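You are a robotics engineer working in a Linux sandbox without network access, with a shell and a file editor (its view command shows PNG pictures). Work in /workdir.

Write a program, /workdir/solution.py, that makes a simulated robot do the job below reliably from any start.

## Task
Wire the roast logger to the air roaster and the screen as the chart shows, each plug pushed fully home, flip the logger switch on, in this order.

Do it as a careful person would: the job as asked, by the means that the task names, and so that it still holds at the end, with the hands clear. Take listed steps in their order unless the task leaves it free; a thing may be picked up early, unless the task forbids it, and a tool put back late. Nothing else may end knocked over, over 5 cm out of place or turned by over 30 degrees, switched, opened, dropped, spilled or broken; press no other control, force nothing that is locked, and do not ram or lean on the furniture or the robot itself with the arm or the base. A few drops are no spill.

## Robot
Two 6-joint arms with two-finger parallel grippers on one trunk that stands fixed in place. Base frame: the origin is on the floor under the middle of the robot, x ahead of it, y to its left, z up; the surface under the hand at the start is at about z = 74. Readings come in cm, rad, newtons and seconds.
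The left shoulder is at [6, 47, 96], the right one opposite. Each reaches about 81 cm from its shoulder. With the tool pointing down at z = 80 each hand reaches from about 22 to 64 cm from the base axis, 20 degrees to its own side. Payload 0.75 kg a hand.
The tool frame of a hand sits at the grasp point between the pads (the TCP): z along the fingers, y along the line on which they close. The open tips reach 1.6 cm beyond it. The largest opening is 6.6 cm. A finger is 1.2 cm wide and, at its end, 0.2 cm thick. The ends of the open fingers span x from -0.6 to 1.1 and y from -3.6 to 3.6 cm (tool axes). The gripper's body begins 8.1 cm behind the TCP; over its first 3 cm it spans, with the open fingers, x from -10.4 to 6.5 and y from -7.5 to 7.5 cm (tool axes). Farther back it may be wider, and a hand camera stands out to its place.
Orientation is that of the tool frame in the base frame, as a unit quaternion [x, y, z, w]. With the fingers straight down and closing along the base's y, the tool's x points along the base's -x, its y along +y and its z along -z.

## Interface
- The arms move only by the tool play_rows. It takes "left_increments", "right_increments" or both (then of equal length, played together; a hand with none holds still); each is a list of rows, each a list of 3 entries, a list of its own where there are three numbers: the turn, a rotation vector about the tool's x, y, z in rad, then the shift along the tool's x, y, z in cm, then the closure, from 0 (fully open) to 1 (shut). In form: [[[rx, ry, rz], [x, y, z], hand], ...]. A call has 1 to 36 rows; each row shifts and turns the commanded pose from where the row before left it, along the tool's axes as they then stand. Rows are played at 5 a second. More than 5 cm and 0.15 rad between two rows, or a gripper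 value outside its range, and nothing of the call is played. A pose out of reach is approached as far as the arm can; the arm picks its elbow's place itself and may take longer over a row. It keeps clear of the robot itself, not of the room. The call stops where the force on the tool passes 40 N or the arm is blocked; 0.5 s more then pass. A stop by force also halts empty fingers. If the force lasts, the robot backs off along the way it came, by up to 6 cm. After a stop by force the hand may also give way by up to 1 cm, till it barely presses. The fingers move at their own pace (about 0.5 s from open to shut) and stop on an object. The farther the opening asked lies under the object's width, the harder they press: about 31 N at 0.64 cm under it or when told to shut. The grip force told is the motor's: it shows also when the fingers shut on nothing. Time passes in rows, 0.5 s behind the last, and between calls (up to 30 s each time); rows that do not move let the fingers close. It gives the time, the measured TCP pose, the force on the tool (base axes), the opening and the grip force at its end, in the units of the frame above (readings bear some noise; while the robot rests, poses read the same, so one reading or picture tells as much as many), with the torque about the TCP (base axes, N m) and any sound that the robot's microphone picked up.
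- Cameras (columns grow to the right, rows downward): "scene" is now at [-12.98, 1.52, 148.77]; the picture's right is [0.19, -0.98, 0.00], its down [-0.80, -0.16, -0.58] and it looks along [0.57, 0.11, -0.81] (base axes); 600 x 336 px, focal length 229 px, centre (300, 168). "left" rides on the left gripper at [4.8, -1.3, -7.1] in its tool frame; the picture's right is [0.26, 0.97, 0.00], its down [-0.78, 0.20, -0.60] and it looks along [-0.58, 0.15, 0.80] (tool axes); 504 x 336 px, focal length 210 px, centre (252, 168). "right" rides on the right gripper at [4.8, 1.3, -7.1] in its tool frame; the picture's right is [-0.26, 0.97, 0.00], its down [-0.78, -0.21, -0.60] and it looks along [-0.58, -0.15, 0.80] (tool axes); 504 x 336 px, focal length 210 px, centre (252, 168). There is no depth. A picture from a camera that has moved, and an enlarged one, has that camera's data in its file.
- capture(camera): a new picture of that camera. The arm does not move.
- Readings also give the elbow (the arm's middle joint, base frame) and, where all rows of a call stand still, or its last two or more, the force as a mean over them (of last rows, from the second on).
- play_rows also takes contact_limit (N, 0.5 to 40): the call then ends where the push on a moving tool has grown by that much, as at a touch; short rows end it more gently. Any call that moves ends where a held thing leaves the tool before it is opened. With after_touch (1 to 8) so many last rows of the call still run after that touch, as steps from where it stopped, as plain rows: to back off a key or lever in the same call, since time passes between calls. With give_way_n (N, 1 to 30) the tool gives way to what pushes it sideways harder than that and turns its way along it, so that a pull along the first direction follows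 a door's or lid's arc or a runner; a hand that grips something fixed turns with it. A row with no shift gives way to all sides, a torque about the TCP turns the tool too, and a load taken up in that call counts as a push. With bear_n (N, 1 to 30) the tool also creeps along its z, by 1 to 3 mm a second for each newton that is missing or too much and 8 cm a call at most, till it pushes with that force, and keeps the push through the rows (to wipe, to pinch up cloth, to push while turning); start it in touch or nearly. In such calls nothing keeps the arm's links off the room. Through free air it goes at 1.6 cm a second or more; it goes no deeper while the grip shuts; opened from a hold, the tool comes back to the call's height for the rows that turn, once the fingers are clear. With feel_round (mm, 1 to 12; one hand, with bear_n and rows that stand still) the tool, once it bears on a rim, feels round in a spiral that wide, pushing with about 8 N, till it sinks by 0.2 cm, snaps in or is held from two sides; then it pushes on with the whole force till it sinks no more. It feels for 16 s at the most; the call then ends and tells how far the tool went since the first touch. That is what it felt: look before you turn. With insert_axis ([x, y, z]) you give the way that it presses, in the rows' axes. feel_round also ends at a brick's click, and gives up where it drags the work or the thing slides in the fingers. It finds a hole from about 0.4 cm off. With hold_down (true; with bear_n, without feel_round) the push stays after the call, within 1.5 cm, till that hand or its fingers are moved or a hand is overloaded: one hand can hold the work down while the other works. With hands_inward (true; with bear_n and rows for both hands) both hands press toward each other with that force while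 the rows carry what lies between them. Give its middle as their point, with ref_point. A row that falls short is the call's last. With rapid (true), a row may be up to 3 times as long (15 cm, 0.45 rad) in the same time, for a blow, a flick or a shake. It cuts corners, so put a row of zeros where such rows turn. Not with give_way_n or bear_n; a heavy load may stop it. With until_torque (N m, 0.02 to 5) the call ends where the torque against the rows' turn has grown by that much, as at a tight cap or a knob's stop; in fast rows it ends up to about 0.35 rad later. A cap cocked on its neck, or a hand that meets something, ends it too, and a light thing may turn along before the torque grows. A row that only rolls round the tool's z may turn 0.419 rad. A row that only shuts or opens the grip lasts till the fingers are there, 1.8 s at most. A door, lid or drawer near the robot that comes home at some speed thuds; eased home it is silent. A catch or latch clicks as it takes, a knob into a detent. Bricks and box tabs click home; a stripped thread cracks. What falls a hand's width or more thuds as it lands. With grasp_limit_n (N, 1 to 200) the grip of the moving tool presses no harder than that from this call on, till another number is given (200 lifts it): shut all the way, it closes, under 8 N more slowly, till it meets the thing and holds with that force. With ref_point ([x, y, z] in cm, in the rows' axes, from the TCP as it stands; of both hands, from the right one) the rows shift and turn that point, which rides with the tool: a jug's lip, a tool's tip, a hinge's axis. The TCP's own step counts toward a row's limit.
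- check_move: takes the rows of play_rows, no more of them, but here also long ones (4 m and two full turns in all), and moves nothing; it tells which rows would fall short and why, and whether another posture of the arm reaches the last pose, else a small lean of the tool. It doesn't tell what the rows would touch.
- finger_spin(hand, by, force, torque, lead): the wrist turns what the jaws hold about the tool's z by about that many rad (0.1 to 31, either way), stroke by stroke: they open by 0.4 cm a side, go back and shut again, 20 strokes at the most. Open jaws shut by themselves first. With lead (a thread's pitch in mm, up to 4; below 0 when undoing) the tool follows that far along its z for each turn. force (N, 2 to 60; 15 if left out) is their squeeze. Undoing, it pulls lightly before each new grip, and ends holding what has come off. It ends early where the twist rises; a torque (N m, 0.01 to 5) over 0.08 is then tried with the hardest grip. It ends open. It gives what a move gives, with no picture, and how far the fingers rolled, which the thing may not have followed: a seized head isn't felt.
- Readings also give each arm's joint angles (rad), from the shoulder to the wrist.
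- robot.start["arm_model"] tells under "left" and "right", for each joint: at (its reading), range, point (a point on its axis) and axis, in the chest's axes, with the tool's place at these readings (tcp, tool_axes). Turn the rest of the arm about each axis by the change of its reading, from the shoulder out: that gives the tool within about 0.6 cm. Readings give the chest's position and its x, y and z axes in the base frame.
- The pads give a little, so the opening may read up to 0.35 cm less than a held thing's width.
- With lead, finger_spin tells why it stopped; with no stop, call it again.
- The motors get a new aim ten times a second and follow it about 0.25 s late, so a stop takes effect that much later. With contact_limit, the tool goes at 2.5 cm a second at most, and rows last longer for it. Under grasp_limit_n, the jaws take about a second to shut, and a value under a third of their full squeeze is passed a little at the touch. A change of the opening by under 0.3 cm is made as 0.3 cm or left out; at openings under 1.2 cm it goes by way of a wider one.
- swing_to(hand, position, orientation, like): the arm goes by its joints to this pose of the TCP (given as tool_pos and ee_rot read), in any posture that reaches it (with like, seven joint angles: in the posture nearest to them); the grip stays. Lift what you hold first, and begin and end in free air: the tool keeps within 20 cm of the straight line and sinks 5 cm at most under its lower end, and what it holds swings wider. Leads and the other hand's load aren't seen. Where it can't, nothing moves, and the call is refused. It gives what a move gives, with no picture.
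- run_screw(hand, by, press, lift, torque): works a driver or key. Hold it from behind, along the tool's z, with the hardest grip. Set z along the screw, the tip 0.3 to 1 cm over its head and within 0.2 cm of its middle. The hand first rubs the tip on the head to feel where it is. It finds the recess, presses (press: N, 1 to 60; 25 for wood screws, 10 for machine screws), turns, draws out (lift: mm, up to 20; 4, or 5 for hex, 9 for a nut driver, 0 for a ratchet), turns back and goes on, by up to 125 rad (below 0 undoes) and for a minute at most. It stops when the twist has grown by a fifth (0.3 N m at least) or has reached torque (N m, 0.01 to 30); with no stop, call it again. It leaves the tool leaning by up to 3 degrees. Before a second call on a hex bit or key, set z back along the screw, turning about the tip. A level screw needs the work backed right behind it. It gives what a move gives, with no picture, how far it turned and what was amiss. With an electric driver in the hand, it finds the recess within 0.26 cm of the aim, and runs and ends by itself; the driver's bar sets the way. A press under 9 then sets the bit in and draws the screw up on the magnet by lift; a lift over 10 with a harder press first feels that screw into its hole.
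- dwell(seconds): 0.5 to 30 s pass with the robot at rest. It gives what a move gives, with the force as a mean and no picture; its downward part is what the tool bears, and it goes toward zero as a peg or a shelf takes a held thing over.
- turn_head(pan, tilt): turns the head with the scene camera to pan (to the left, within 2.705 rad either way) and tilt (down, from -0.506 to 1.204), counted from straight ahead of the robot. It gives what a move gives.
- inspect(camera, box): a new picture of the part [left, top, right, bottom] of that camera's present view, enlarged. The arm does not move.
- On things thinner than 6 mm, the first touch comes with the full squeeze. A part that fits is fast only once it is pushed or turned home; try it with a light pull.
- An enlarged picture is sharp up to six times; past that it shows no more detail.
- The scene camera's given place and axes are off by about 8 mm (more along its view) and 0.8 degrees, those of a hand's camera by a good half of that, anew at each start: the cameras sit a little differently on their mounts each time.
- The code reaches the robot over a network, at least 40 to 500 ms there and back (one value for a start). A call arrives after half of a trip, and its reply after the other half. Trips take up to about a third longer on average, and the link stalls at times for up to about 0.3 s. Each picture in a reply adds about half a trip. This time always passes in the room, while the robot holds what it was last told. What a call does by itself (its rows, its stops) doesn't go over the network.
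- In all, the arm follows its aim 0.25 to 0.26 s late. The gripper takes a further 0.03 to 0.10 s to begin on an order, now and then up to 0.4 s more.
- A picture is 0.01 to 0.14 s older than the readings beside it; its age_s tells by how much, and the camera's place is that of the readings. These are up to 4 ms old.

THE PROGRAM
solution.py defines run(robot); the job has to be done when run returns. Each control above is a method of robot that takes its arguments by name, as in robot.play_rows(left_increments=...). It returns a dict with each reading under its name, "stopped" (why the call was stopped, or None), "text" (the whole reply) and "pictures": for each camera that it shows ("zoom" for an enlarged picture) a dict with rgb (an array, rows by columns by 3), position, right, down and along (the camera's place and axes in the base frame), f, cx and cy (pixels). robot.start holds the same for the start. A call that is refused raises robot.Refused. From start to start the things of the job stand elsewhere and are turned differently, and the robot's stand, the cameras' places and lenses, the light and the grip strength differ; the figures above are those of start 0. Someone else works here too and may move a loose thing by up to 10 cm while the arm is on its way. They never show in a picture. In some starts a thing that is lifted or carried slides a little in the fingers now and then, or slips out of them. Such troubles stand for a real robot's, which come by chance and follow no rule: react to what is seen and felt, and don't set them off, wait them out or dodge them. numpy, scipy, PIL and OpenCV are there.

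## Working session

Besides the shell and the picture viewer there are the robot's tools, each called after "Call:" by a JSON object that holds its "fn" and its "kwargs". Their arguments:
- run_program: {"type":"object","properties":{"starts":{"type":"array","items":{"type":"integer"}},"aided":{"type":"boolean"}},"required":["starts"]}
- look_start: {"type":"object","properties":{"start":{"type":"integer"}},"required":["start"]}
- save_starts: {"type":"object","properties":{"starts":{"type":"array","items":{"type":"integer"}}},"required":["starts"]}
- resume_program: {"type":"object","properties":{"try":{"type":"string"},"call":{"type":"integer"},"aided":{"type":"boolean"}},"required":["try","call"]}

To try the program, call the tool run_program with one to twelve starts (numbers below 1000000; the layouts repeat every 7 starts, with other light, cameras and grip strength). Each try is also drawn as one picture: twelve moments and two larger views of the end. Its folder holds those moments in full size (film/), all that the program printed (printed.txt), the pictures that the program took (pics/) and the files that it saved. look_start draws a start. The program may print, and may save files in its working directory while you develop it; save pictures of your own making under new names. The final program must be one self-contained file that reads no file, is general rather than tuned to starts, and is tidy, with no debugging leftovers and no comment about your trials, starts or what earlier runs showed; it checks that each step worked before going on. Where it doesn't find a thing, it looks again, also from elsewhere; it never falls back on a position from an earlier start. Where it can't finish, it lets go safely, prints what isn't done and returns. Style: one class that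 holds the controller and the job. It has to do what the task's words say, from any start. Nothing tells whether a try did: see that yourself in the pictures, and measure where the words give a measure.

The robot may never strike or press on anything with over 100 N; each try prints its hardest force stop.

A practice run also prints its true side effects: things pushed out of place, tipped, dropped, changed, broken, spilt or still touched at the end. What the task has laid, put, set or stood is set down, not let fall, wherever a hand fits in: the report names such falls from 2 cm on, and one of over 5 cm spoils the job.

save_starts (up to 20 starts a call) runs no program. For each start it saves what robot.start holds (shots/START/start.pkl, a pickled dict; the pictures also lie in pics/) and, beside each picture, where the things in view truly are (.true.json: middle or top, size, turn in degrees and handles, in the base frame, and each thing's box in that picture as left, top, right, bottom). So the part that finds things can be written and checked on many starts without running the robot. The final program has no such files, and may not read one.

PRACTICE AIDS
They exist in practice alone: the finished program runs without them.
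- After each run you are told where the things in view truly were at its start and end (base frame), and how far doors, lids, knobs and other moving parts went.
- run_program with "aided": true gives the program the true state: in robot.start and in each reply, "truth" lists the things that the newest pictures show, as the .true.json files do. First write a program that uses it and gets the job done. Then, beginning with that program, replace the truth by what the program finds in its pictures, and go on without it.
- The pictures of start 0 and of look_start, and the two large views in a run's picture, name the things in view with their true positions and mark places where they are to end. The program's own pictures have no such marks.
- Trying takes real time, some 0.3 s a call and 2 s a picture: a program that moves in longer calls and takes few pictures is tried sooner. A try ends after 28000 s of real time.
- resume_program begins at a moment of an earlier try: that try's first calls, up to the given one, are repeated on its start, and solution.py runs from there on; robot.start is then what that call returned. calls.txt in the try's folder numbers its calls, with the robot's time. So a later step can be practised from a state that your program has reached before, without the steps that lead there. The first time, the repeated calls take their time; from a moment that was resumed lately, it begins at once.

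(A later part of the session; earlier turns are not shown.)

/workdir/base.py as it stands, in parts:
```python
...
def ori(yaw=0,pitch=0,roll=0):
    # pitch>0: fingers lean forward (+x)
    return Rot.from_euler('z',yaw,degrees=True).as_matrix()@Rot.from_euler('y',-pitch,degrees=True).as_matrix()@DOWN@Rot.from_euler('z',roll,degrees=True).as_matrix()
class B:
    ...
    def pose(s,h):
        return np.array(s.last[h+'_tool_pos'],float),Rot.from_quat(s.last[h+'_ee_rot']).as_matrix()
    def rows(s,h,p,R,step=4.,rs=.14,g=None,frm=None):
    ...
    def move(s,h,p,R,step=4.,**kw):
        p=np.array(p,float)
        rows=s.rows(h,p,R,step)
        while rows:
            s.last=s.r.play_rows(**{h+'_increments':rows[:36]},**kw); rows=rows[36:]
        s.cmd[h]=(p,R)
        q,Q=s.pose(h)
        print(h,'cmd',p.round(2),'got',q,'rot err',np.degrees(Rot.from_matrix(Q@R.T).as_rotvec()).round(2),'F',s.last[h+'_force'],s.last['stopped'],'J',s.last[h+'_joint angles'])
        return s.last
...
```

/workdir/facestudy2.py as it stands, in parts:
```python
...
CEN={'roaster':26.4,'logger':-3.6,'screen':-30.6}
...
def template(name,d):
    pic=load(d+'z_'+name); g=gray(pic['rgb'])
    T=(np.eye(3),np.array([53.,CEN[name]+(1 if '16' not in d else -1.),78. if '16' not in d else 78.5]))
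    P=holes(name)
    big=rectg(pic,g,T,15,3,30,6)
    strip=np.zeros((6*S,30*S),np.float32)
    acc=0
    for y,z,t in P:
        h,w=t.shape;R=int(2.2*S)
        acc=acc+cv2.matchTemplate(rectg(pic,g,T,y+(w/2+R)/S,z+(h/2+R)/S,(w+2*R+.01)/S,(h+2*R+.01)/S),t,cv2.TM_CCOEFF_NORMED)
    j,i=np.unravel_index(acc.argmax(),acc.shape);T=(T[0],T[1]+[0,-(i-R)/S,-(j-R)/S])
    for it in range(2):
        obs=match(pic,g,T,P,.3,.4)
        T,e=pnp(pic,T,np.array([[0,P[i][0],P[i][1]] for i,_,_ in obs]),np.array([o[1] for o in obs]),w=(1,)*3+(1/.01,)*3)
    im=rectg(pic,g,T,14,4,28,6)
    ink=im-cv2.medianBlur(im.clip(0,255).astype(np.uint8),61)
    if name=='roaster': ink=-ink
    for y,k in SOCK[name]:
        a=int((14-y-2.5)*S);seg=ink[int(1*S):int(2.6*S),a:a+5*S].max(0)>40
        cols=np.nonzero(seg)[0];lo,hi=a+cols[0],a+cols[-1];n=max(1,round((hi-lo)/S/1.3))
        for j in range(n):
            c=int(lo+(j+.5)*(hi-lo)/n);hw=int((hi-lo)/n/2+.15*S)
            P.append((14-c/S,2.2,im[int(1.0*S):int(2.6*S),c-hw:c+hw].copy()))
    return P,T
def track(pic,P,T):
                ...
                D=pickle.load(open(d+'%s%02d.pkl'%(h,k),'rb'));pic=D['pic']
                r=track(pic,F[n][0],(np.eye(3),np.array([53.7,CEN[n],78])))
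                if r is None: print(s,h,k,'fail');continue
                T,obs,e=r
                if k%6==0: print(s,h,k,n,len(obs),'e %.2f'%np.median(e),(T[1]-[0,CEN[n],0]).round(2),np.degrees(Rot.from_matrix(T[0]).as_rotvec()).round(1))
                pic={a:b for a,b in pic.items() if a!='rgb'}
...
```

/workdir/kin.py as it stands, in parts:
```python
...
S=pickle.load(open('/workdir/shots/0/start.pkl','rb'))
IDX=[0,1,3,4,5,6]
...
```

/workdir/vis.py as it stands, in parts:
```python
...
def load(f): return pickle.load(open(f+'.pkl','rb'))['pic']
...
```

View /workdir/v/a.png

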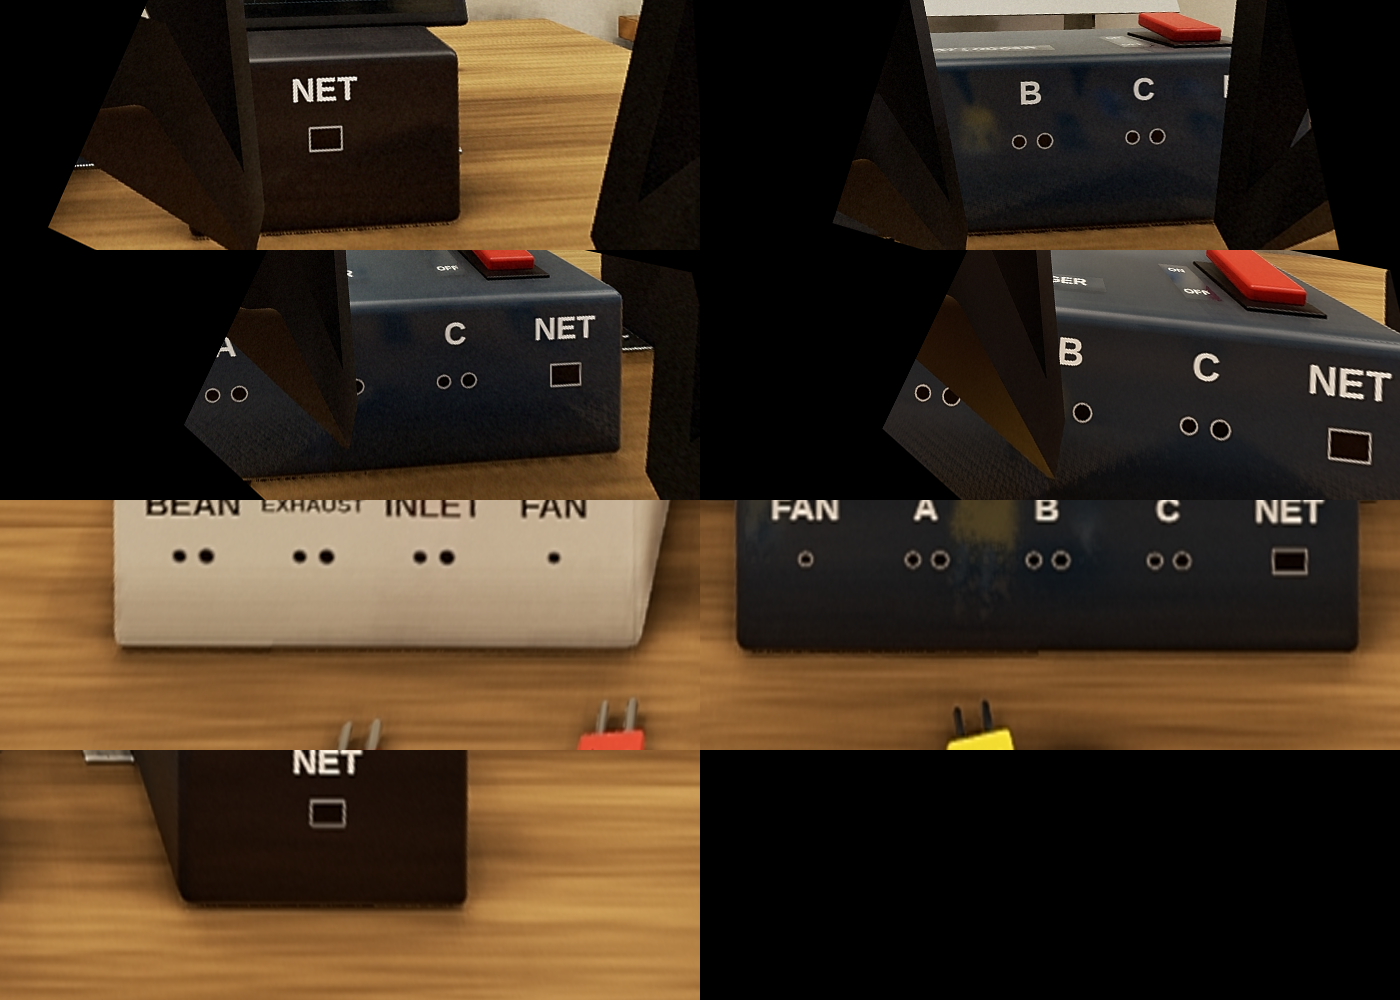

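```bash
cd /workdir; python3 - <<'E'
s=open('facestudy2.py').read()
s=s.replace("T=(np.eye(3),np.array([53.,CEN[name]+(1 if '16' not in d else -1.),78. if '16' not in d else 78.5]))","T=(np.eye(3),np.array([53. if '16' not in d else 56.3,CEN[name]+(1 if '16' not in d else 0.5),78.]))")
s=s.replace("r=track(pic,F[n][0],(np.eye(3),np.array([53.7,CEN[n],78])))","""r=None
                for rv in ([0,0,0],[4,0,-4],[-3,-3,4],[4,0,4],[-3,0,-4]):
                    Q=Rot.from_rotvec(np.radians(rv)).as_matrix();c=np.array([54.2,y,78])
                    r2=track(pic,F[n][0],(Q,c+Q@(np.array([54.2,CEN[n],78])-c)))
                    if r2 is not None and (r is None or (r2[2]<1).sum()>(r[2]<1).sum()): r=r2""")
s=s.replace("if k%6==0: print","if k%12==6: print")
open('facestudy2.py','w').write(s)
E
time python3 facestudy2.py
cat > study3.py <<'E'
from facestudy2 import *
from kin import fk,IDX,jac
D=pickle.load(open('study.pkl','rb'))
# shared offsets of the features within the plane
keys=sorted({(d['n'],i) for d in D.values() for i,_,_ in d['obs']})
for s in (0,8,16):
  for n in ('roaster','logger'):
    res={}
    for (ss,h,k),d in D.items():
        if ss!=s or d['n']!=n or len(d['obs'])<7: continue
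        R,t=d['T'];pic=d['pic']
        for i,yz,uv in d['obs']:
            r=R.T@ray(pic,*uv);o=R.T@(pic['position']-t);P=o-r*o[0]/r[0]
            res.setdefault(i,[]).append(P[1:]-yz)
    print(s,n,' '.join('%d:(%.0f %.0f)'%(i,*(np.mean(v,0)*1000)) for i,v in sorted(res.items())))
E
python3 study3.py
```

```text
0 {'roaster': array([51.93, 27.37, 78.72]), 'logger': array([52.42, -2.58, 78.41]), 'screen': array([ 53.  , -29.71,  77.95])}
0 left 6 roaster 8 e 0.19 [54.81  0.51 78.18] [ 3.  -2.2 -3.6]
0 left 18 logger 7 e 0.23 [54.36  0.73 77.73] [ 3.2 -2.  -2.8]
0 left 30 roaster 7 e 0.07 [53.67  0.13 77.57] [ 2.3  1.1 -3. ]
0 right 6 logger 7 e 0.30 [53.9  -1.54 78.54] [ 4.1  0.5 -4.5]
0 right 18 logger 9 e 0.46 [52.94 -0.61 78.28] [ 4.2  2.5 -3.2]
8 {'roaster': array([53.53, 26.95, 78.12]), 'logger': array([53.82, -2.98, 77.7 ]), 'screen': array([ 53.01, -29.57,  78.5 ])}
8 left 6 roaster 8 e 0.23 [55.16 -0.12 77.94] [ 1.4 -2.  -4.6]
8 left 18 logger 8 e 0.40 [54.38  0.14 77.88] [ 1.7 -1.7 -3. ]
8 left 30 roaster 5 e 0.08 [53.86  0.1  77.5 ] [ 0.9  0.1 -3.9]
8 right 0 fail
8 right 1 fail
8 right 2 fail
8 right 3 fail
8 right 4 fail
8 right 5 fail
8 right 6 logger 6 e 0.15 [54.63  1.04 77.84] [-0.9 -3.4  3.5]
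8 right 18 logger 8 e 0.32 [54.7   0.29 77.63] [-0.9 -1.8  2.7]
8 right 21 fail
8 right 22 fail
8 right 24 fail
8 right 25 fail
8 right 26 fail
16 {'roaster': array([55.47, 26.46, 79.11]), 'logger': array([55.13, -3.6 , 79.34]), 'screen': array([ 56.3 , -31.2 ,  77.95])}
16 left 6 roaster 8 e 0.11 [54.98  1.03 77.72] [ 1.6  0.4 -0.7]
16 left 18 logger 7 e 0.18 [54.72  1.01 77.52] [ 1.2  1.5 -1.7]
16 left 30 roaster 6 e 0.12 [54.23  0.8  77.33] [ 0.4  1.6 -0.7]
16 right 2 fail
16 right 6 logger 5 e 0.16 [54.56  0.38 78.11] [-1.4  1.4  1.1]
16 right 18 logger 7 e 0.18 [54.52  0.09 78.02] [-0.3  1.5  2.3]
16 right 21 fail
16 right 22 fail
16 right 25 fail
16 right 26 fail
0 roaster 0:(20 -2) 1:(-2 0) 2:(3 3) 3:(-21 6) 4:(-8 5) 5:(-28 9) 6:(-25 4) 7:(-5 1) 8:(-1 2) 9:(-2 6) 10:(0 5) 11:(4 -3) 12:(4 -10) 13:(5 -9) 14:(9 -6) 15:(9 -4) 16:(7 3) 17:(17 1)
0 logger 0:(42 12) 1:(15 8) 2:(-5 8) 3:(1 4) 4:(-16 6) 5:(-3 5) 6:(-19 7) 7:(-34 13) 8:(-6 -2) 9:(-4 -12) 10:(-1 -11) 11:(7 -7) 12:(14 -14) 13:(6 -15) 14:(12 -10)
8 roaster 0:(21 -0) 1:(-5 2) 2:(2 1) 3:(-20 3) 4:(-7 4) 5:(-25 7) 6:(-18 6) 7:(-4 1) 8:(-1 -0) 9:(-1 0) 10:(1 5) 11:(3 3) 12:(3 -4) 13:(7 -1) 14:(6 -2) 15:(9 -6) 16:(12 -8) 17:(15 -7)
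8 logger 0:(23 5) 1:(16 3) 2:(-4 4) 3:(6 6) 4:(-11 7) 5:(-0 7) 6:(-25 10) 7:(-30 9) 8:(-8 -0) 9:(-11 -8) 10:(-5 -7) 11:(6 -10) 12:(10 -7) 13:(5 -9) 14:(10 -12)
16 roaster 0:(15 6) 1:(-0 6) 2:(18 2) 3:(-4 3) 4:(11 0) 5:(-9 2) 6:(-7 2) 7:(-9 -6) 8:(-2 -6) 9:(-3 -5) 10:(-2 -3) 11:(-1 -2) 12:(1 -9) 13:(-2 3) 14:(2 1) 15:(-4 -0) 16:(-2 -4) 17:(6 0)
16 logger 0:(12 8) 1:(16 4) 2:(-3 5) 3:(8 3) 4:(-10 4) 5:(10 -0) 6:(-9 1) 8:(-7 -6) 9:(-3 -6) 10:(-7 -6) 11:(-0 -3) 12:(0 -4) 13:(1 6) 14:(3 2)
real	1m28.519s
user	1m27.945s
sys	0m0.242s
```

```bash
cd /workdir; sed -i 's/y+.55,0/y+.56,0/; s/y-.55,0/y-.56,0/; s/w=(1,)\*3+(1\/.01,)\*3/w=(.2,.2,.2,30,300,30)/' facestudy2.py; python3 facestudy2.py | grep -v fail | grep roaster\'; python3 study3.py; cat > study4.py <<'E'
from facestudy2 import *
from kin import fk,IDX,jac
import kin
D=pickle.load(open('study.pkl','rb'))
def chain(h,q):
    m=kin.S['arm_model'][h]
    R=np.eye(3);t=np.zeros(3);A=[];P=[]
    for k,i in enumerate(IDX):
        a=np.array(m['axis'][i]);a=a/np.linalg.norm(a);p=np.array(m['point'][i])
        A.append(R@a);P.append(R@p+t+[0,0,96])
        Ri=Rot.from_rotvec(a*(q[k]-m['at'][i])).as_matrix()
        t=t+R@(p-Ri@p);R=R@Ri
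    return np.array(A),np.array(P)
def prep(s,h):
    out=[];qp=None
    for k in range(40):
        if (s,h,k) not in D: qp=None; continue
        d=D[s,h,k];q=np.array(d['read'][h+'_joint angles'])[IDX]
        A,P=chain(h,q);tcp=np.array(d['read'][h+'_tool_pos']);Rt=Rot.from_quat(d['read'][h+'_ee_rot']).as_matrix()
        com=tcp+Rt@[-1,0,-11]
        ms=[(P[2],.8,2),((P[2]+P[4])/2,.8,3),(com,1.0,6)]
        tau=np.array([sum(m*np.cross(p-P[i],[0,0,-9.8])@A[i]/100 for p,m,n in ms if i<n) for i in range(6)])
        out.append(dict(d,q=q,A=A,P=P,tau=tau,dq=(q-qp) if qp is not None else 0*q,k=k,Rt=Rt));qp=q
    return out
def campose(d,dq,mount):
    pic=d['pic'];C=np.array([pic['right'],pic['down'],pic['along']]).T;c=pic['position']
    c=c+C@mount[:3];C=C@Rot.from_rotvec(mount[3:]).as_matrix()
    for i in range(5,-1,-1):
        Ri=Rot.from_rotvec(d['A'][i]*dq[i]).as_matrix();c=d['P'][i]+Ri@(c-d['P'][i]);C=Ri@C
    return C,c
def err(d,dq,mount,face):
    C,c=campose(d,dq,mount);pic=d['pic'];C0=np.array([pic['right'],pic['down'],pic['along']]).T
    R,t=d['T'];Cm=R.T@C0;cm=R.T@(pic['position']-t)+face[d['n']]
    E=Cm@C.T  # measured vs model
    ref=np.array([54,np.mean([o[1][0] for o in d['obs']])+face[d['n']][1],79])
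    return np.r_[cm+E@(ref-c)-ref,np.degrees(Rot.from_matrix(E).as_rotvec())]
if __name__=='__main__':
  sets={(s,h):[d for d in prep(s,h) if len(d['obs'])>=6] for s in (0,8,16) for h in ('left','right')}
  for model in ('off','flex','back','all'):
    def un(x):
        face={'roaster':np.array([x[0],x[1],78]),'logger':np.array([x[0],x[2],78]),'screen':np.array([x[0],-30.6,78])}
        return face,x[3:9],x[9:15],x[15:21],x[21:].reshape(-1,12)
    def f(x,full=False):
        face,c,b,g,per=un(x);r=[]
        for j,(key,ds) in enumerate(sets.items()):
            for d in ds:
                dq=per[j,:6].copy()
                if model in('flex','all'): dq+=c*d['tau']
                if model in('back','all'): dq+=b*np.tanh(d['dq']/.01)
                if model=='all': dq+=g*np.tanh(d['tau']/.05)
                r.append(err(d,dq,per[j,6:],face))
        r=np.array(r)
        if full: return r
        return np.r_[(r/[.05,.05,.05,.2,.6,.3]).ravel(),(per/np.r_[[.04]*6,[.4]*3,[.008]*3]).ravel(),c/.1,b/.05,g/.05]
    x0=np.zeros(21+12*6);x0[:3]=54,26.4,-3.6
    r=least_squares(f,x0,loss='soft_l1',max_nfev=12);face,c,b,g,per=un(r.x)
    print(model,'rms',np.sqrt((f(r.x,1)**2).mean(0)),r.x[:3]);print('  c',np.degrees(c),'b',np.degrees(b),'g',np.degrees(g))
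    if model=='all':
        for k,p in zip(sets,per): print(k,np.degrees(p[:6]).round(1),p[6:9].round(2),np.degrees(p[9:]).round(1))
E
time python3 study4.py
```

```text
0 {'roaster': array([51.96, 27.38, 78.69]), 'logger': array([52.41, -2.58, 78.41]), 'screen': array([ 53.  , -29.71,  77.95])}
8 {'roaster': array([53.63, 26.99, 78.02]), 'logger': array([53.82, -2.98, 77.7 ]), 'screen': array([ 53.01, -29.57,  78.5 ])}
16 {'roaster': array([55.38, 26.42, 79.21]), 'logger': array([55.15, -3.6 , 79.32]), 'screen': array([ 56.3 , -31.2 ,  77.95])}
0 roaster 0:(11 -2) 1:(9 1) 2:(-5 3) 3:(-10 6) 4:(-17 5) 5:(-18 9) 6:(-25 5) 7:(-6 1) 8:(-2 1) 9:(-2 6) 10:(1 5) 11:(4 -3) 12:(4 -10) 13:(5 -9) 14:(9 -6) 15:(9 -4) 16:(7 3) 17:(17 2)
0 logger 0:(45 11) 1:(10 7) 2:(9 8) 3:(-4 5) 4:(-2 6) 5:(-9 6) 6:(-8 8) 7:(-34 14) 8:(-7 -3) 9:(-6 -12) 10:(-6 -13) 11:(0 -8) 12:(10 -16) 13:(5 -14) 14:(10 -9)
8 roaster 0:(12 1) 1:(7 3) 2:(-3 1) 3:(-6 3) 4:(-14 4) 5:(-14 7) 6:(-20 6) 7:(-7 0) 8:(-2 -2) 9:(-2 -0) 10:(0 4) 11:(3 2) 12:(2 -5) 13:(6 -2) 14:(5 -2) 15:(7 -6) 16:(11 -8) 17:(13 -6)
8 logger 0:(25 5) 1:(10 3) 2:(9 4) 3:(-1 6) 4:(2 7) 5:(-7 7) 6:(-13 9) 7:(-31 9) 8:(-8 -0) 9:(-14 -13) 10:(-11 -8) 11:(0 -10) 12:(7 -7) 13:(4 -8) 14:(9 -11)
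16 roaster 0:(6 5) 1:(7 6) 2:(3 2) 3:(1 3) 4:(-2 -1) 5:(-3 2) 6:(-7 2) 7:(-7 -4) 8:(-0 -4) 9:(-4 -5) 10:(-1 -2) 11:(0 -2) 12:(2 -8) 13:(-0 3) 14:(3 1) 15:(-1 -0) 16:(-0 -4) 17:(8 -1)
16 logger 0:(13 8) 1:(4 5) 2:(4 6) 3:(-4 3) 4:(-3 4) 5:(-3 0) 6:(-2 1) 8:(-6 -5) 9:(-2 -5) 10:(-4 -5) 11:(5 -4) 12:(2 -5) 13:(1 5) 14:(3 1)
off rms [0.303 0.246 0.222 1.269 1.469 0.948] [54.003 26.4   -3.6  ]
  c [ 0.  0.  0.  0. -0.  0.] b [ 0. -0. -0. -0.  0. -0.] g [-0. -0.  0. -0. -0.  0.]
flex rms [0.317 0.3   0.218 1.254 1.449 1.2  ] [54.002 26.4   -3.6  ]
  c [-0.    -0.046  0.186  0.898 -0.181 -0.001] b [-0.  0.  0.  0.  0.  0.] g [-0. -0.  0. -0. -0. -0.]
back rms [0.253 0.279 0.264 1.238 1.452 0.876] [54.003 26.401 -3.6  ]
  c [-0.  0. -0.  0. -0. -0.] b [ 0.077  0.076  0.109 -0.125  0.058 -0.029] g [ 0.  0.  0. -0.  0.  0.]
all rms [0.347 0.357 0.286 1.573 1.563 1.326] [54.001 26.401 -3.6  ]
  c [-0.    -0.015  0.166  0.304  0.023 -0.001] b [ 0.035  0.048  0.054 -0.115 -0.    -0.092] g [ 0.    -0.472  0.099  1.258 -0.281 -0.029]
(0, 'left') [ 0.1  0.2 -0.4  0.9 -1.   0.7] [-0. -0. -0.] [ 0.4 -0.  -0.8]
(0, 'right') [ 0.3  0.6 -0.8 -0.9 -0.6 -0.8] [0. 0. 0.] [-0.1  0.6 -0.7]
(8, 'left') [ 0.2 -0.3  0.2  0.6 -0.2  0.6] [-0. -0. -0.] [ 0.1  0.3 -0.5]
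(8, 'right') [-0.1 -0.6  0.6  0.5  0.7  0.5] [-0.  0. -0.] [-0.  -0.7  0.3]
(16, 'left') [ 1.1 -0.1  0.1  0.  -0.2  0.3] [-0. -0. -0.] [-0.1  0.1 -0.1]
(16, 'right') [ 0.1 -0.2  0.4  0.2  0.3  0.4] [-0. -0. -0.] [-0.2 -0.4  0.3]
real	0m48.625s
user	0m51.125s
sys	0m0.087s
```

```bash
cd /workdir; python3 - <<'E'
s=open('study4.py').read()
s=s.replace("r=least_squares(f,x0,loss='soft_l1',max_nfev=12);","r=least_squares(f,x0,method='lm',max_nfev=500);")
s+='''
  R=f(r.x,1);j=0
  for key,ds in sets.items():
    for d in ds:
        if key in((0,'left'),(8,'right')): print(key,d['k'],len(d['obs']),R[j].round(2),d['tau'].round(2),np.sign(d['dq']))
        j+=1
'''
open('study4.py','w').write(s)
E
time python3 study4.py
```

```text
off rms [0.054 0.041 0.042 0.225 0.787 0.504] [54.277 26.384 -3.646]
  c [0. 0. 0. 0. 0. 0.] b [0. 0. 0. 0. 0. 0.] g [0. 0. 0. 0. 0. 0.]
flex rms [0.048 0.045 0.044 0.226 0.766 0.466] [54.175 26.331 -3.726]
  c [ 0.     0.055 -0.152 -0.765  0.631 -5.328] b [0. 0. 0. 0. 0. 0.] g [0. 0. 0. 0. 0. 0.]
back rms [0.054 0.042 0.041 0.227 0.774 0.482] [54.242 26.392 -3.644]
  c [0. 0. 0. 0. 0. 0.] b [-0.001  0.001 -0.03  -0.032 -0.033 -0.092] g [0. 0. 0. 0. 0. 0.]
all rms [0.048 0.045 0.043 0.222 0.753 0.441] [54.143 26.355 -3.73 ]
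  c [ 0.     0.066 -0.17  -0.667  1.15  -0.075] b [ 0.003 -0.007 -0.034 -0.061 -0.027 -0.085] g [ 0.    -0.533  0.81  -0.442 -0.171 -0.401]
(0, 'left') [ 0.5 -0.6  0.8  1.5 -3.1  3. ] [0.06 0.27 0.07] [1.3 0.6 0.2]
(0, 'right') [ 1.2  0.8 -1.1 -4.1  0.8 -1.1] [0.8  0.24 0.52] [ 1.3 -0.2 -0.3]
(8, 'left') [ 0.  -0.1  0.5  1.4 -1.8  2.9] [-0.37  0.29 -0.53] [0.5 0.7 0.4]
(8, 'right') [-0.9 -0.2  0.   2.4  0.6  1.3] [ 0.09  0.54 -1.11] [ 1.3 -0.2 -0.1]
(16, 'left') [ 1.1 -0.2  0.5 -1.4 -1.6  4. ] [-0.5  -0.1  -0.48] [-0.1  0.1 -0. ]
(16, 'right') [ 0.1 -0.  -0.1  0.   0.1  2.5] [-0.36 -0.4  -0.47] [-0.2  0.3  0.4]
(0, 'left') 0 9 [-0.04  0.09 -0.03  0.34  0.86  0.2 ] [0.   7.36 3.03 0.13 0.2  0.  ] [0. 0. 0. 0. 0. 0.]
(0, 'left') 1 12 [ 0.04 -0.04  0.    0.08 -0.12  0.37] [0.   7.18 3.2  0.05 0.44 0.  ] [-1. -1.  1.  1. -1. -1.]
(0, 'left') 2 10 [-0.02  0.04  0.03  0.14  0.45  0.58] [0.   7.25 3.13 0.06 0.24 0.  ] [ 1.  1. -1.  1.  1.  1.]
(0, 'left') 3 13 [-0.06 -0.03 -0.    0.04  0.28  0.24] [ 0.    7.13  3.33  0.11  0.3  -0.  ] [ 1. -1.  1. -1. -1.  1.]
(0, 'left') 4 11 [-0.09  0.07 -0.04 -0.16 -0.63 -0.11] [ 0.    8.16  3.5   0.05  0.26 -0.  ] [-1.  1. -1.  1.  1. -1.]
(0, 'left') 5 14 [-0.03 -0.02 -0.05 -0.13  0.71 -0.14] [ 0.    7.59  3.3   0.2   0.19 -0.  ] [ 1. -1.  1. -1. -1.  1.]
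(0, 'left') 6 8 [-0.06 -0.18  0.02  0.18  1.43  1.03] [ 0.    7.41  3.21  0.13  0.3  -0.  ] [ 1. -1.  1.  1. -1. -1.]
(0, 'left') 7 9 [ 0.1  -0.06 -0.05  0.11  0.01  0.07] [ 0.    8.01  3.58  0.18  0.25 -0.  ] [-1.  1. -1.  1.  1.  1.]
(0, 'left') 8 14 [ 0.07 -0.05  0.01 -0.28  0.07 -0.19] [ 0.    7.91  3.48  0.16  0.18 -0.  ] [-1.  1.  0.  1.  1.  1.]
(0, 'left') 9 16 [ 0.02  0.01  0.02  0.05  0.22 -0.23] [0.   7.41 3.28 0.3  0.04 0.  ] [ 1. -1.  1. -1. -1.  1.]
(0, 'left') 10 16 [ 0.08  0.04  0.03  0.17  0.27 -0.24] [0.   7.46 3.3  0.27 0.09 0.01] [-1.  1.  1.  1. -1. -1.]
(0, 'left') 11 15 [ 0.13 -0.03  0.07  0.   -0.37 -0.45] [0.   7.74 3.47 0.16 0.15 0.  ] [-1.  1. -1.  1.  1. -1.]
(0, 'left') 12 10 [-0.11 -0.01  0.04  0.51 -0.53  1.14] [ 0.    7.49  3.31  0.05  0.41 -0.01] [-1. -1.  1.  1. -1. -1.]
(0, 'left') 13 12 [ 0.07  0.06 -0.04  0.05  0.08  0.29] [0.   7.25 3.27 0.11 0.36 0.01] [ 1. -1.  1. -1. -1.  1.]
(0, 'left') 14 13 [ 0.11  0.11 -0.03 -0.06 -0.78  0.23] [0.   7.61 3.53 0.08 0.32 0.01] [ 1.  1. -1.  1.  1. -1.]
(0, 'left') 15 7 [-0.04 -0.01  0.05 -0.23  0.57  0.36] [ 0.   10.61  4.04  0.16  0.24 -0.  ] [ 1.  1. -1. -1.  1.  1.]
(0, 'left') 16 6 [-0.05 -0.09  0.05  0.08  2.55  0.11] [ 0.   10.11  3.76  0.33  0.09 -0.  ] [ 1. -1.  1. -1. -1.  1.]
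(0, 'left') 17 6 [ 0.05  0.01 -0.03  0.1   0.12  0.24] [ 0.   10.43  4.06  0.27  0.22  0.  ] [-1.  1. -1.  1.  1. -1.]
(0, 'left') 18 7 [-0.06 -0.02 -0.01 -0.05  0.68  0.38] [ 0.   10.98  4.13  0.25  0.29 -0.  ] [ 1.  1. -1. -1. -1. -1.]
(0, 'left') 19 8 [-0.01  0.01 -0.03 -0.13  1.19 -0.09] [ 0.   10.88  4.04  0.36  0.18 -0.  ] [ 1. -1.  1. -1.  1.  1.]
(0, 'left') 20 6 [ 0.05 -0.06  0.07 -0.39  1.06 -0.6 ] [ 0.   10.54  4.04  0.34  0.19  0.  ] [-1. -1.  1.  1.  0. -1.]
(0, 'left') 21 11 [-0.04 -0.12  0.06 -0.3   1.06 -0.21] [ 0.   10.74  4.01  0.33  0.18 -0.  ] [ 1.  1. -1.  1.  1. -1.]
(0, 'left') 22 10 [ 0.    0.09 -0.05  0.15 -0.31 -0.04] [ 0.   11.27  4.23  0.42  0.16 -0.01] [-1.  1. -1. -1.  1. -1.]
(0, 'left') 23 9 [-0.    0.05 -0.02 -0.05  0.47  0.05] [ 0.   11.23  4.13  0.35  0.19  0.01] [ 0.  1.  1.  1. -1.  1.]
(0, 'left') 25 6 [-0.1   0.11 -0.02 -0.33  0.16 -0.4 ] [ 0.   11.33  4.13  0.22  0.13 -0.  ] [-1.  1. -1.  1.  1. -1.]
(0, 'left') 26 6 [-0.07 -0.04  0.1  -0.32  2.39 -0.44] [ 0.   10.64  3.88  0.27  0.11 -0.01] [ 1. -1.  1. -1. -1.  1.]
(0, 'left') 27 13 [-0.05 -0.05 -0.03 -0.21  0.02 -0.08] [ 0.    7.81  3.36  0.1   0.29 -0.  ] [-1. -1.  1.  1. -1. -1.]
(0, 'left') 28 15 [ 0.06 -0.06 -0.01 -0.16  0.45 -0.1 ] [0.   6.92 3.26 0.15 0.28 0.  ] [ 1. -1.  1. -1. -1.  1.]
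(0, 'left') 29 15 [-0.07  0.    0.04 -0.19  1.15 -0.37] [ 0.    7.33  2.84  0.19 -0.04  0.01] [ 1.  1.  1. -1. -1.  1.]
(0, 'left') 30 7 [-0.04  0.15 -0.03  0.35 -0.37  0.02] [0.   7.84 3.19 0.09 0.17 0.  ] [-1.  1. -1.  1.  1. -1.]
(0, 'left') 31 11 [ 0.06  0.12 -0.11  0.35 -0.3   0.28] [ 0.    7.18  3.34  0.15  0.3  -0.  ] [ 1. -1.  1. -1. -1.  1.]
(0, 'left') 32 10 [-0.07  0.03  0.02  0.31  0.9   0.91] [0.   7.06 2.94 0.08 0.3  0.  ] [-1.  1.  1.  1. -1. -1.]
(8, 'right') 6 6 [ 0.05  0.03 -0.16  0.    0.55 -0.32] [ 0.    9.46  3.84  0.26  0.27 -0.  ] [0. 0. 0. 0. 0. 0.]
(8, 'right') 7 6 [-0.01  0.    0.04 -0.29  1.61 -0.39] [ 0.    9.45  3.61  0.18  0.19 -0.  ] [ 0.  1. -1.  1.  1. -1.]
(8, 'right') 8 6 [ 0.09 -0.04 -0.04 -0.33  0.72 -0.56] [ 0.    9.16  3.73  0.23  0.22 -0.01] [ 1. -1.  1. -1. -1.  1.]
(8, 'right') 9 9 [-0.02 -0.02  0.07 -0.23  0.66  0.04] [ 0.   10.49  3.89  0.16  0.14 -0.  ] [ 0.  1. -1.  1.  1. -1.]
(8, 'right') 10 10 [ 0.02 -0.05  0.04  0.2   0.35  0.32] [ 0.    9.92  3.82  0.17  0.22 -0.  ] [ 1. -1.  1. -1. -1. -1.]
(8, 'right') 11 7 [-0.01  0.03 -0.04  0.01  1.16 -0.58] [ 0.    9.89  3.78  0.22  0.3  -0.  ] [-1.  1.  1. -1. -1.  1.]
(8, 'right') 12 9 [ 0.04 -0.01  0.03  0.28  1.4  -0.07] [ 0.   10.04  3.85  0.27  0.23 -0.01] [ 1.  1. -1. -1.  1.  1.]
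(8, 'right') 13 6 [-0.08  0.01  0.02  0.58  0.39  1.56] [ 0.   11.15  4.05  0.4   0.12 -0.01] [-1.  1. -1. -1.  1.  1.]
(8, 'right') 14 7 [-0.07  0.   -0.01  0.09  1.45 -0.04] [ 0.   10.54  3.83  0.32  0.18  0.  ] [ 0. -1.  1. -1. -1.  1.]
(8, 'right') 15 9 [ 0.01  0.07  0.04 -0.52 -1.06 -0.06] [ 0.   11.56  4.14  0.39  0.08  0.  ] [ 1.  1. -1.  1.  1.  1.]
(8, 'right') 16 8 [-0.04  0.02  0.03  0.25  1.08  0.14] [ 0.   11.29  4.16  0.29  0.23 -0.01] [-1. -1.  1.  1. -1. -1.]
(8, 'right') 17 9 [ 0.03 -0.02  0.04  0.23  0.84  0.51] [ 0.   10.92  4.04  0.38  0.14 -0.  ] [ 1. -1.  1. -1. -1.  1.]
(8, 'right') 18 8 [ 0.06 -0.   -0.06 -0.46 -0.81  0.08] [ 0.   10.96  4.11  0.31  0.12  0.  ] [-1. -1. -1.  1.  1. -1.]
(8, 'right') 19 7 [ 0.01  0.   -0.01 -0.15  1.14 -0.38] [ 0.   10.19  3.88  0.23  0.26 -0.  ] [ 1. -1.  1. -1. -1. -1.]
(8, 'right') 20 8 [-0.01  0.01  0.02  0.06  1.7   0.47] [ 0.    9.94  3.65  0.41 -0.   -0.01] [ 1. -1.  1. -1.  1.  1.]
real	0m37.215s
user	0m36.594s
sys	0m0.189s
```

```bash
cd /workdir; sed -i "s/^        print(h,'cmd'/        if 0: print(h,'cmd'/" base.py; cat base.py > solution.py; cat >> solution.py <<'E'
def run(robot):
    b=B(robot); L=[]
    h='left'
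    def log(tag):
        p,R=b.pose(h); L.append((tag,b.last['time_s'],b.cmd[h][0].copy(),b.cmd[h][1].copy(),p,R,b.last[h+'_force'],b.last[h+'_joint angles'],b.last['stopped'],b.last['text']))
    def step(d,tag,extra=0):
        p,R=b.cmd[h]
        b.last=robot.play_rows(left_increments=[[[0,0,0],list(map(float,R.T@d)),b.grip[h]]]+[[[0,0,0],[0,0,0],b.grip[h]]]*extra)
        b.cmd[h]=(p+d,R); log(tag)
    b.move('right',[30,-42,105],ori(0))
    for y,lean in ((1.4,26),(29,20)):
        b.move(h,[42,y,86],ori(0,lean))
        b.move(h,[46,y,80],ori(0,lean)); log('arrive')
        for t in (0.5,1,2,4,8):
            b.last=robot.dwell(seconds=t); log('dwell')
        for ax,nm in enumerate('xyz'):
            for sg,n in ((1,8),(-1,16),(1,8)):
                for k in range(n): step(np.eye(3)[ax]*0.1*sg,nm)
        for rep in range(3):
            b.move(h,[43,y+(rep-1)*2,81],ori(0,lean)); b.move(h,[46,y,80],ori(0,lean)); log('back')
            p,R=b.cmd[h];rows=[];prev=np.zeros(3)
            for k in range(12):
                a=0.8*(1-(k+1)/12)*(-1)**k; d=np.array([a*.7,a*.5,a]); rows.append([[0,0,0],list(map(float,R.T@(d-prev))),0]); prev=d
            b.last=robot.play_rows(left_increments=rows); log('dither')
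        b.move(h,[43,y,80],ori(0,lean)); log('start')
        for k in range(10): step(np.array([.5,0,0]),'fwd')
        b.move(h,[43,y,82],ori(0,lean))
    pickle.dump(L,open('log.pkl','wb'))
E
```

```text
(no output)
```

Call:
{"fn": "run_program", "kwargs": {"starts": [0]}}

```text
start 0: the program ran to its end; ended at 267 s after 249 calls; force stops 0; side effects: none; picture: runs/006_start0/film.png
truly, at the start (base frame, cm): green lead middle [28.8, 42.0, 74.3]; green plug middle [43.9, 37.7, 74.6], turned -124.0 degrees; green plug middle [38.3, 29.5, 74.6], turned -124.0 degrees; yellow lead middle [33.4, 1.8, 74.3]; yellow plug middle [47.8, 8.1, 74.6], turned -85.0 degrees; yellow plug middle [48.7, -1.9, 74.6], turned -85.0 degrees; red lead middle [33.2, 22.8, 74.3]; red plug middle [49.0, 28.0, 74.6], turned -105.0 degrees; red plug middle [46.4, 18.4, 74.6], turned -105.0 degrees; black lead middle [30.0, -14.2, 74.3]; black plug middle [37.9, -4.8, 74.7], turned -64.0 degrees; black plug middle [42.2, -13.8, 74.7], turned -64.0 degrees; blue lead middle [34.3, -31.0, 74.3]; blue plug middle [47.3, -29.9, 74.7], turned -108.0 degrees; blue plug middle [44.1, -39.5, 74.7], turned -108.0 degrees; logger switch middle [58.0, -12.3, 82.6], turned to 8.0 degrees (shut 8.0, open -8.0)
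truly, at the end (base frame, cm): green lead middle [28.8, 42.0, 74.3]; green plug middle [43.9, 37.7, 74.6], turned -124.0 degrees; green plug middle [38.3, 29.5, 74.6], turned -124.0 degrees; yellow lead middle [33.4, 1.8, 74.3]; yellow plug middle [47.8, 8.1, 74.6], turned -85.0 degrees; yellow plug middle [48.7, -1.9, 74.6], turned -85.0 degrees; red lead middle [33.2, 22.8, 74.3]; red plug middle [49.0, 28.0, 74.6], turned -105.0 degrees; red plug middle [46.4, 18.4, 74.6], turned -105.0 degrees; black lead middle [30.0, -14.2, 74.3]; black plug middle [37.9, -4.8, 74.7], turned -64.0 degrees; black plug middle [42.2, -13.8, 74.7], turned -64.0 degrees; blue lead middle [34.3, -31.0, 74.3]; blue plug middle [47.3, -29.9, 74.7], turned -108.0 degrees; blue plug middle [44.1, -39.5, 74.7], turned -108.0 degrees; logger switch middle [58.0, -12.3, 82.6], turned to 8.0 degrees (shut 8.0, open -8.0)
truly, parts that move: logger switch turns from 8 (shut) to -8 (open) degrees: 8 at the start, 8 to 8 on the way, 8 at the end
```

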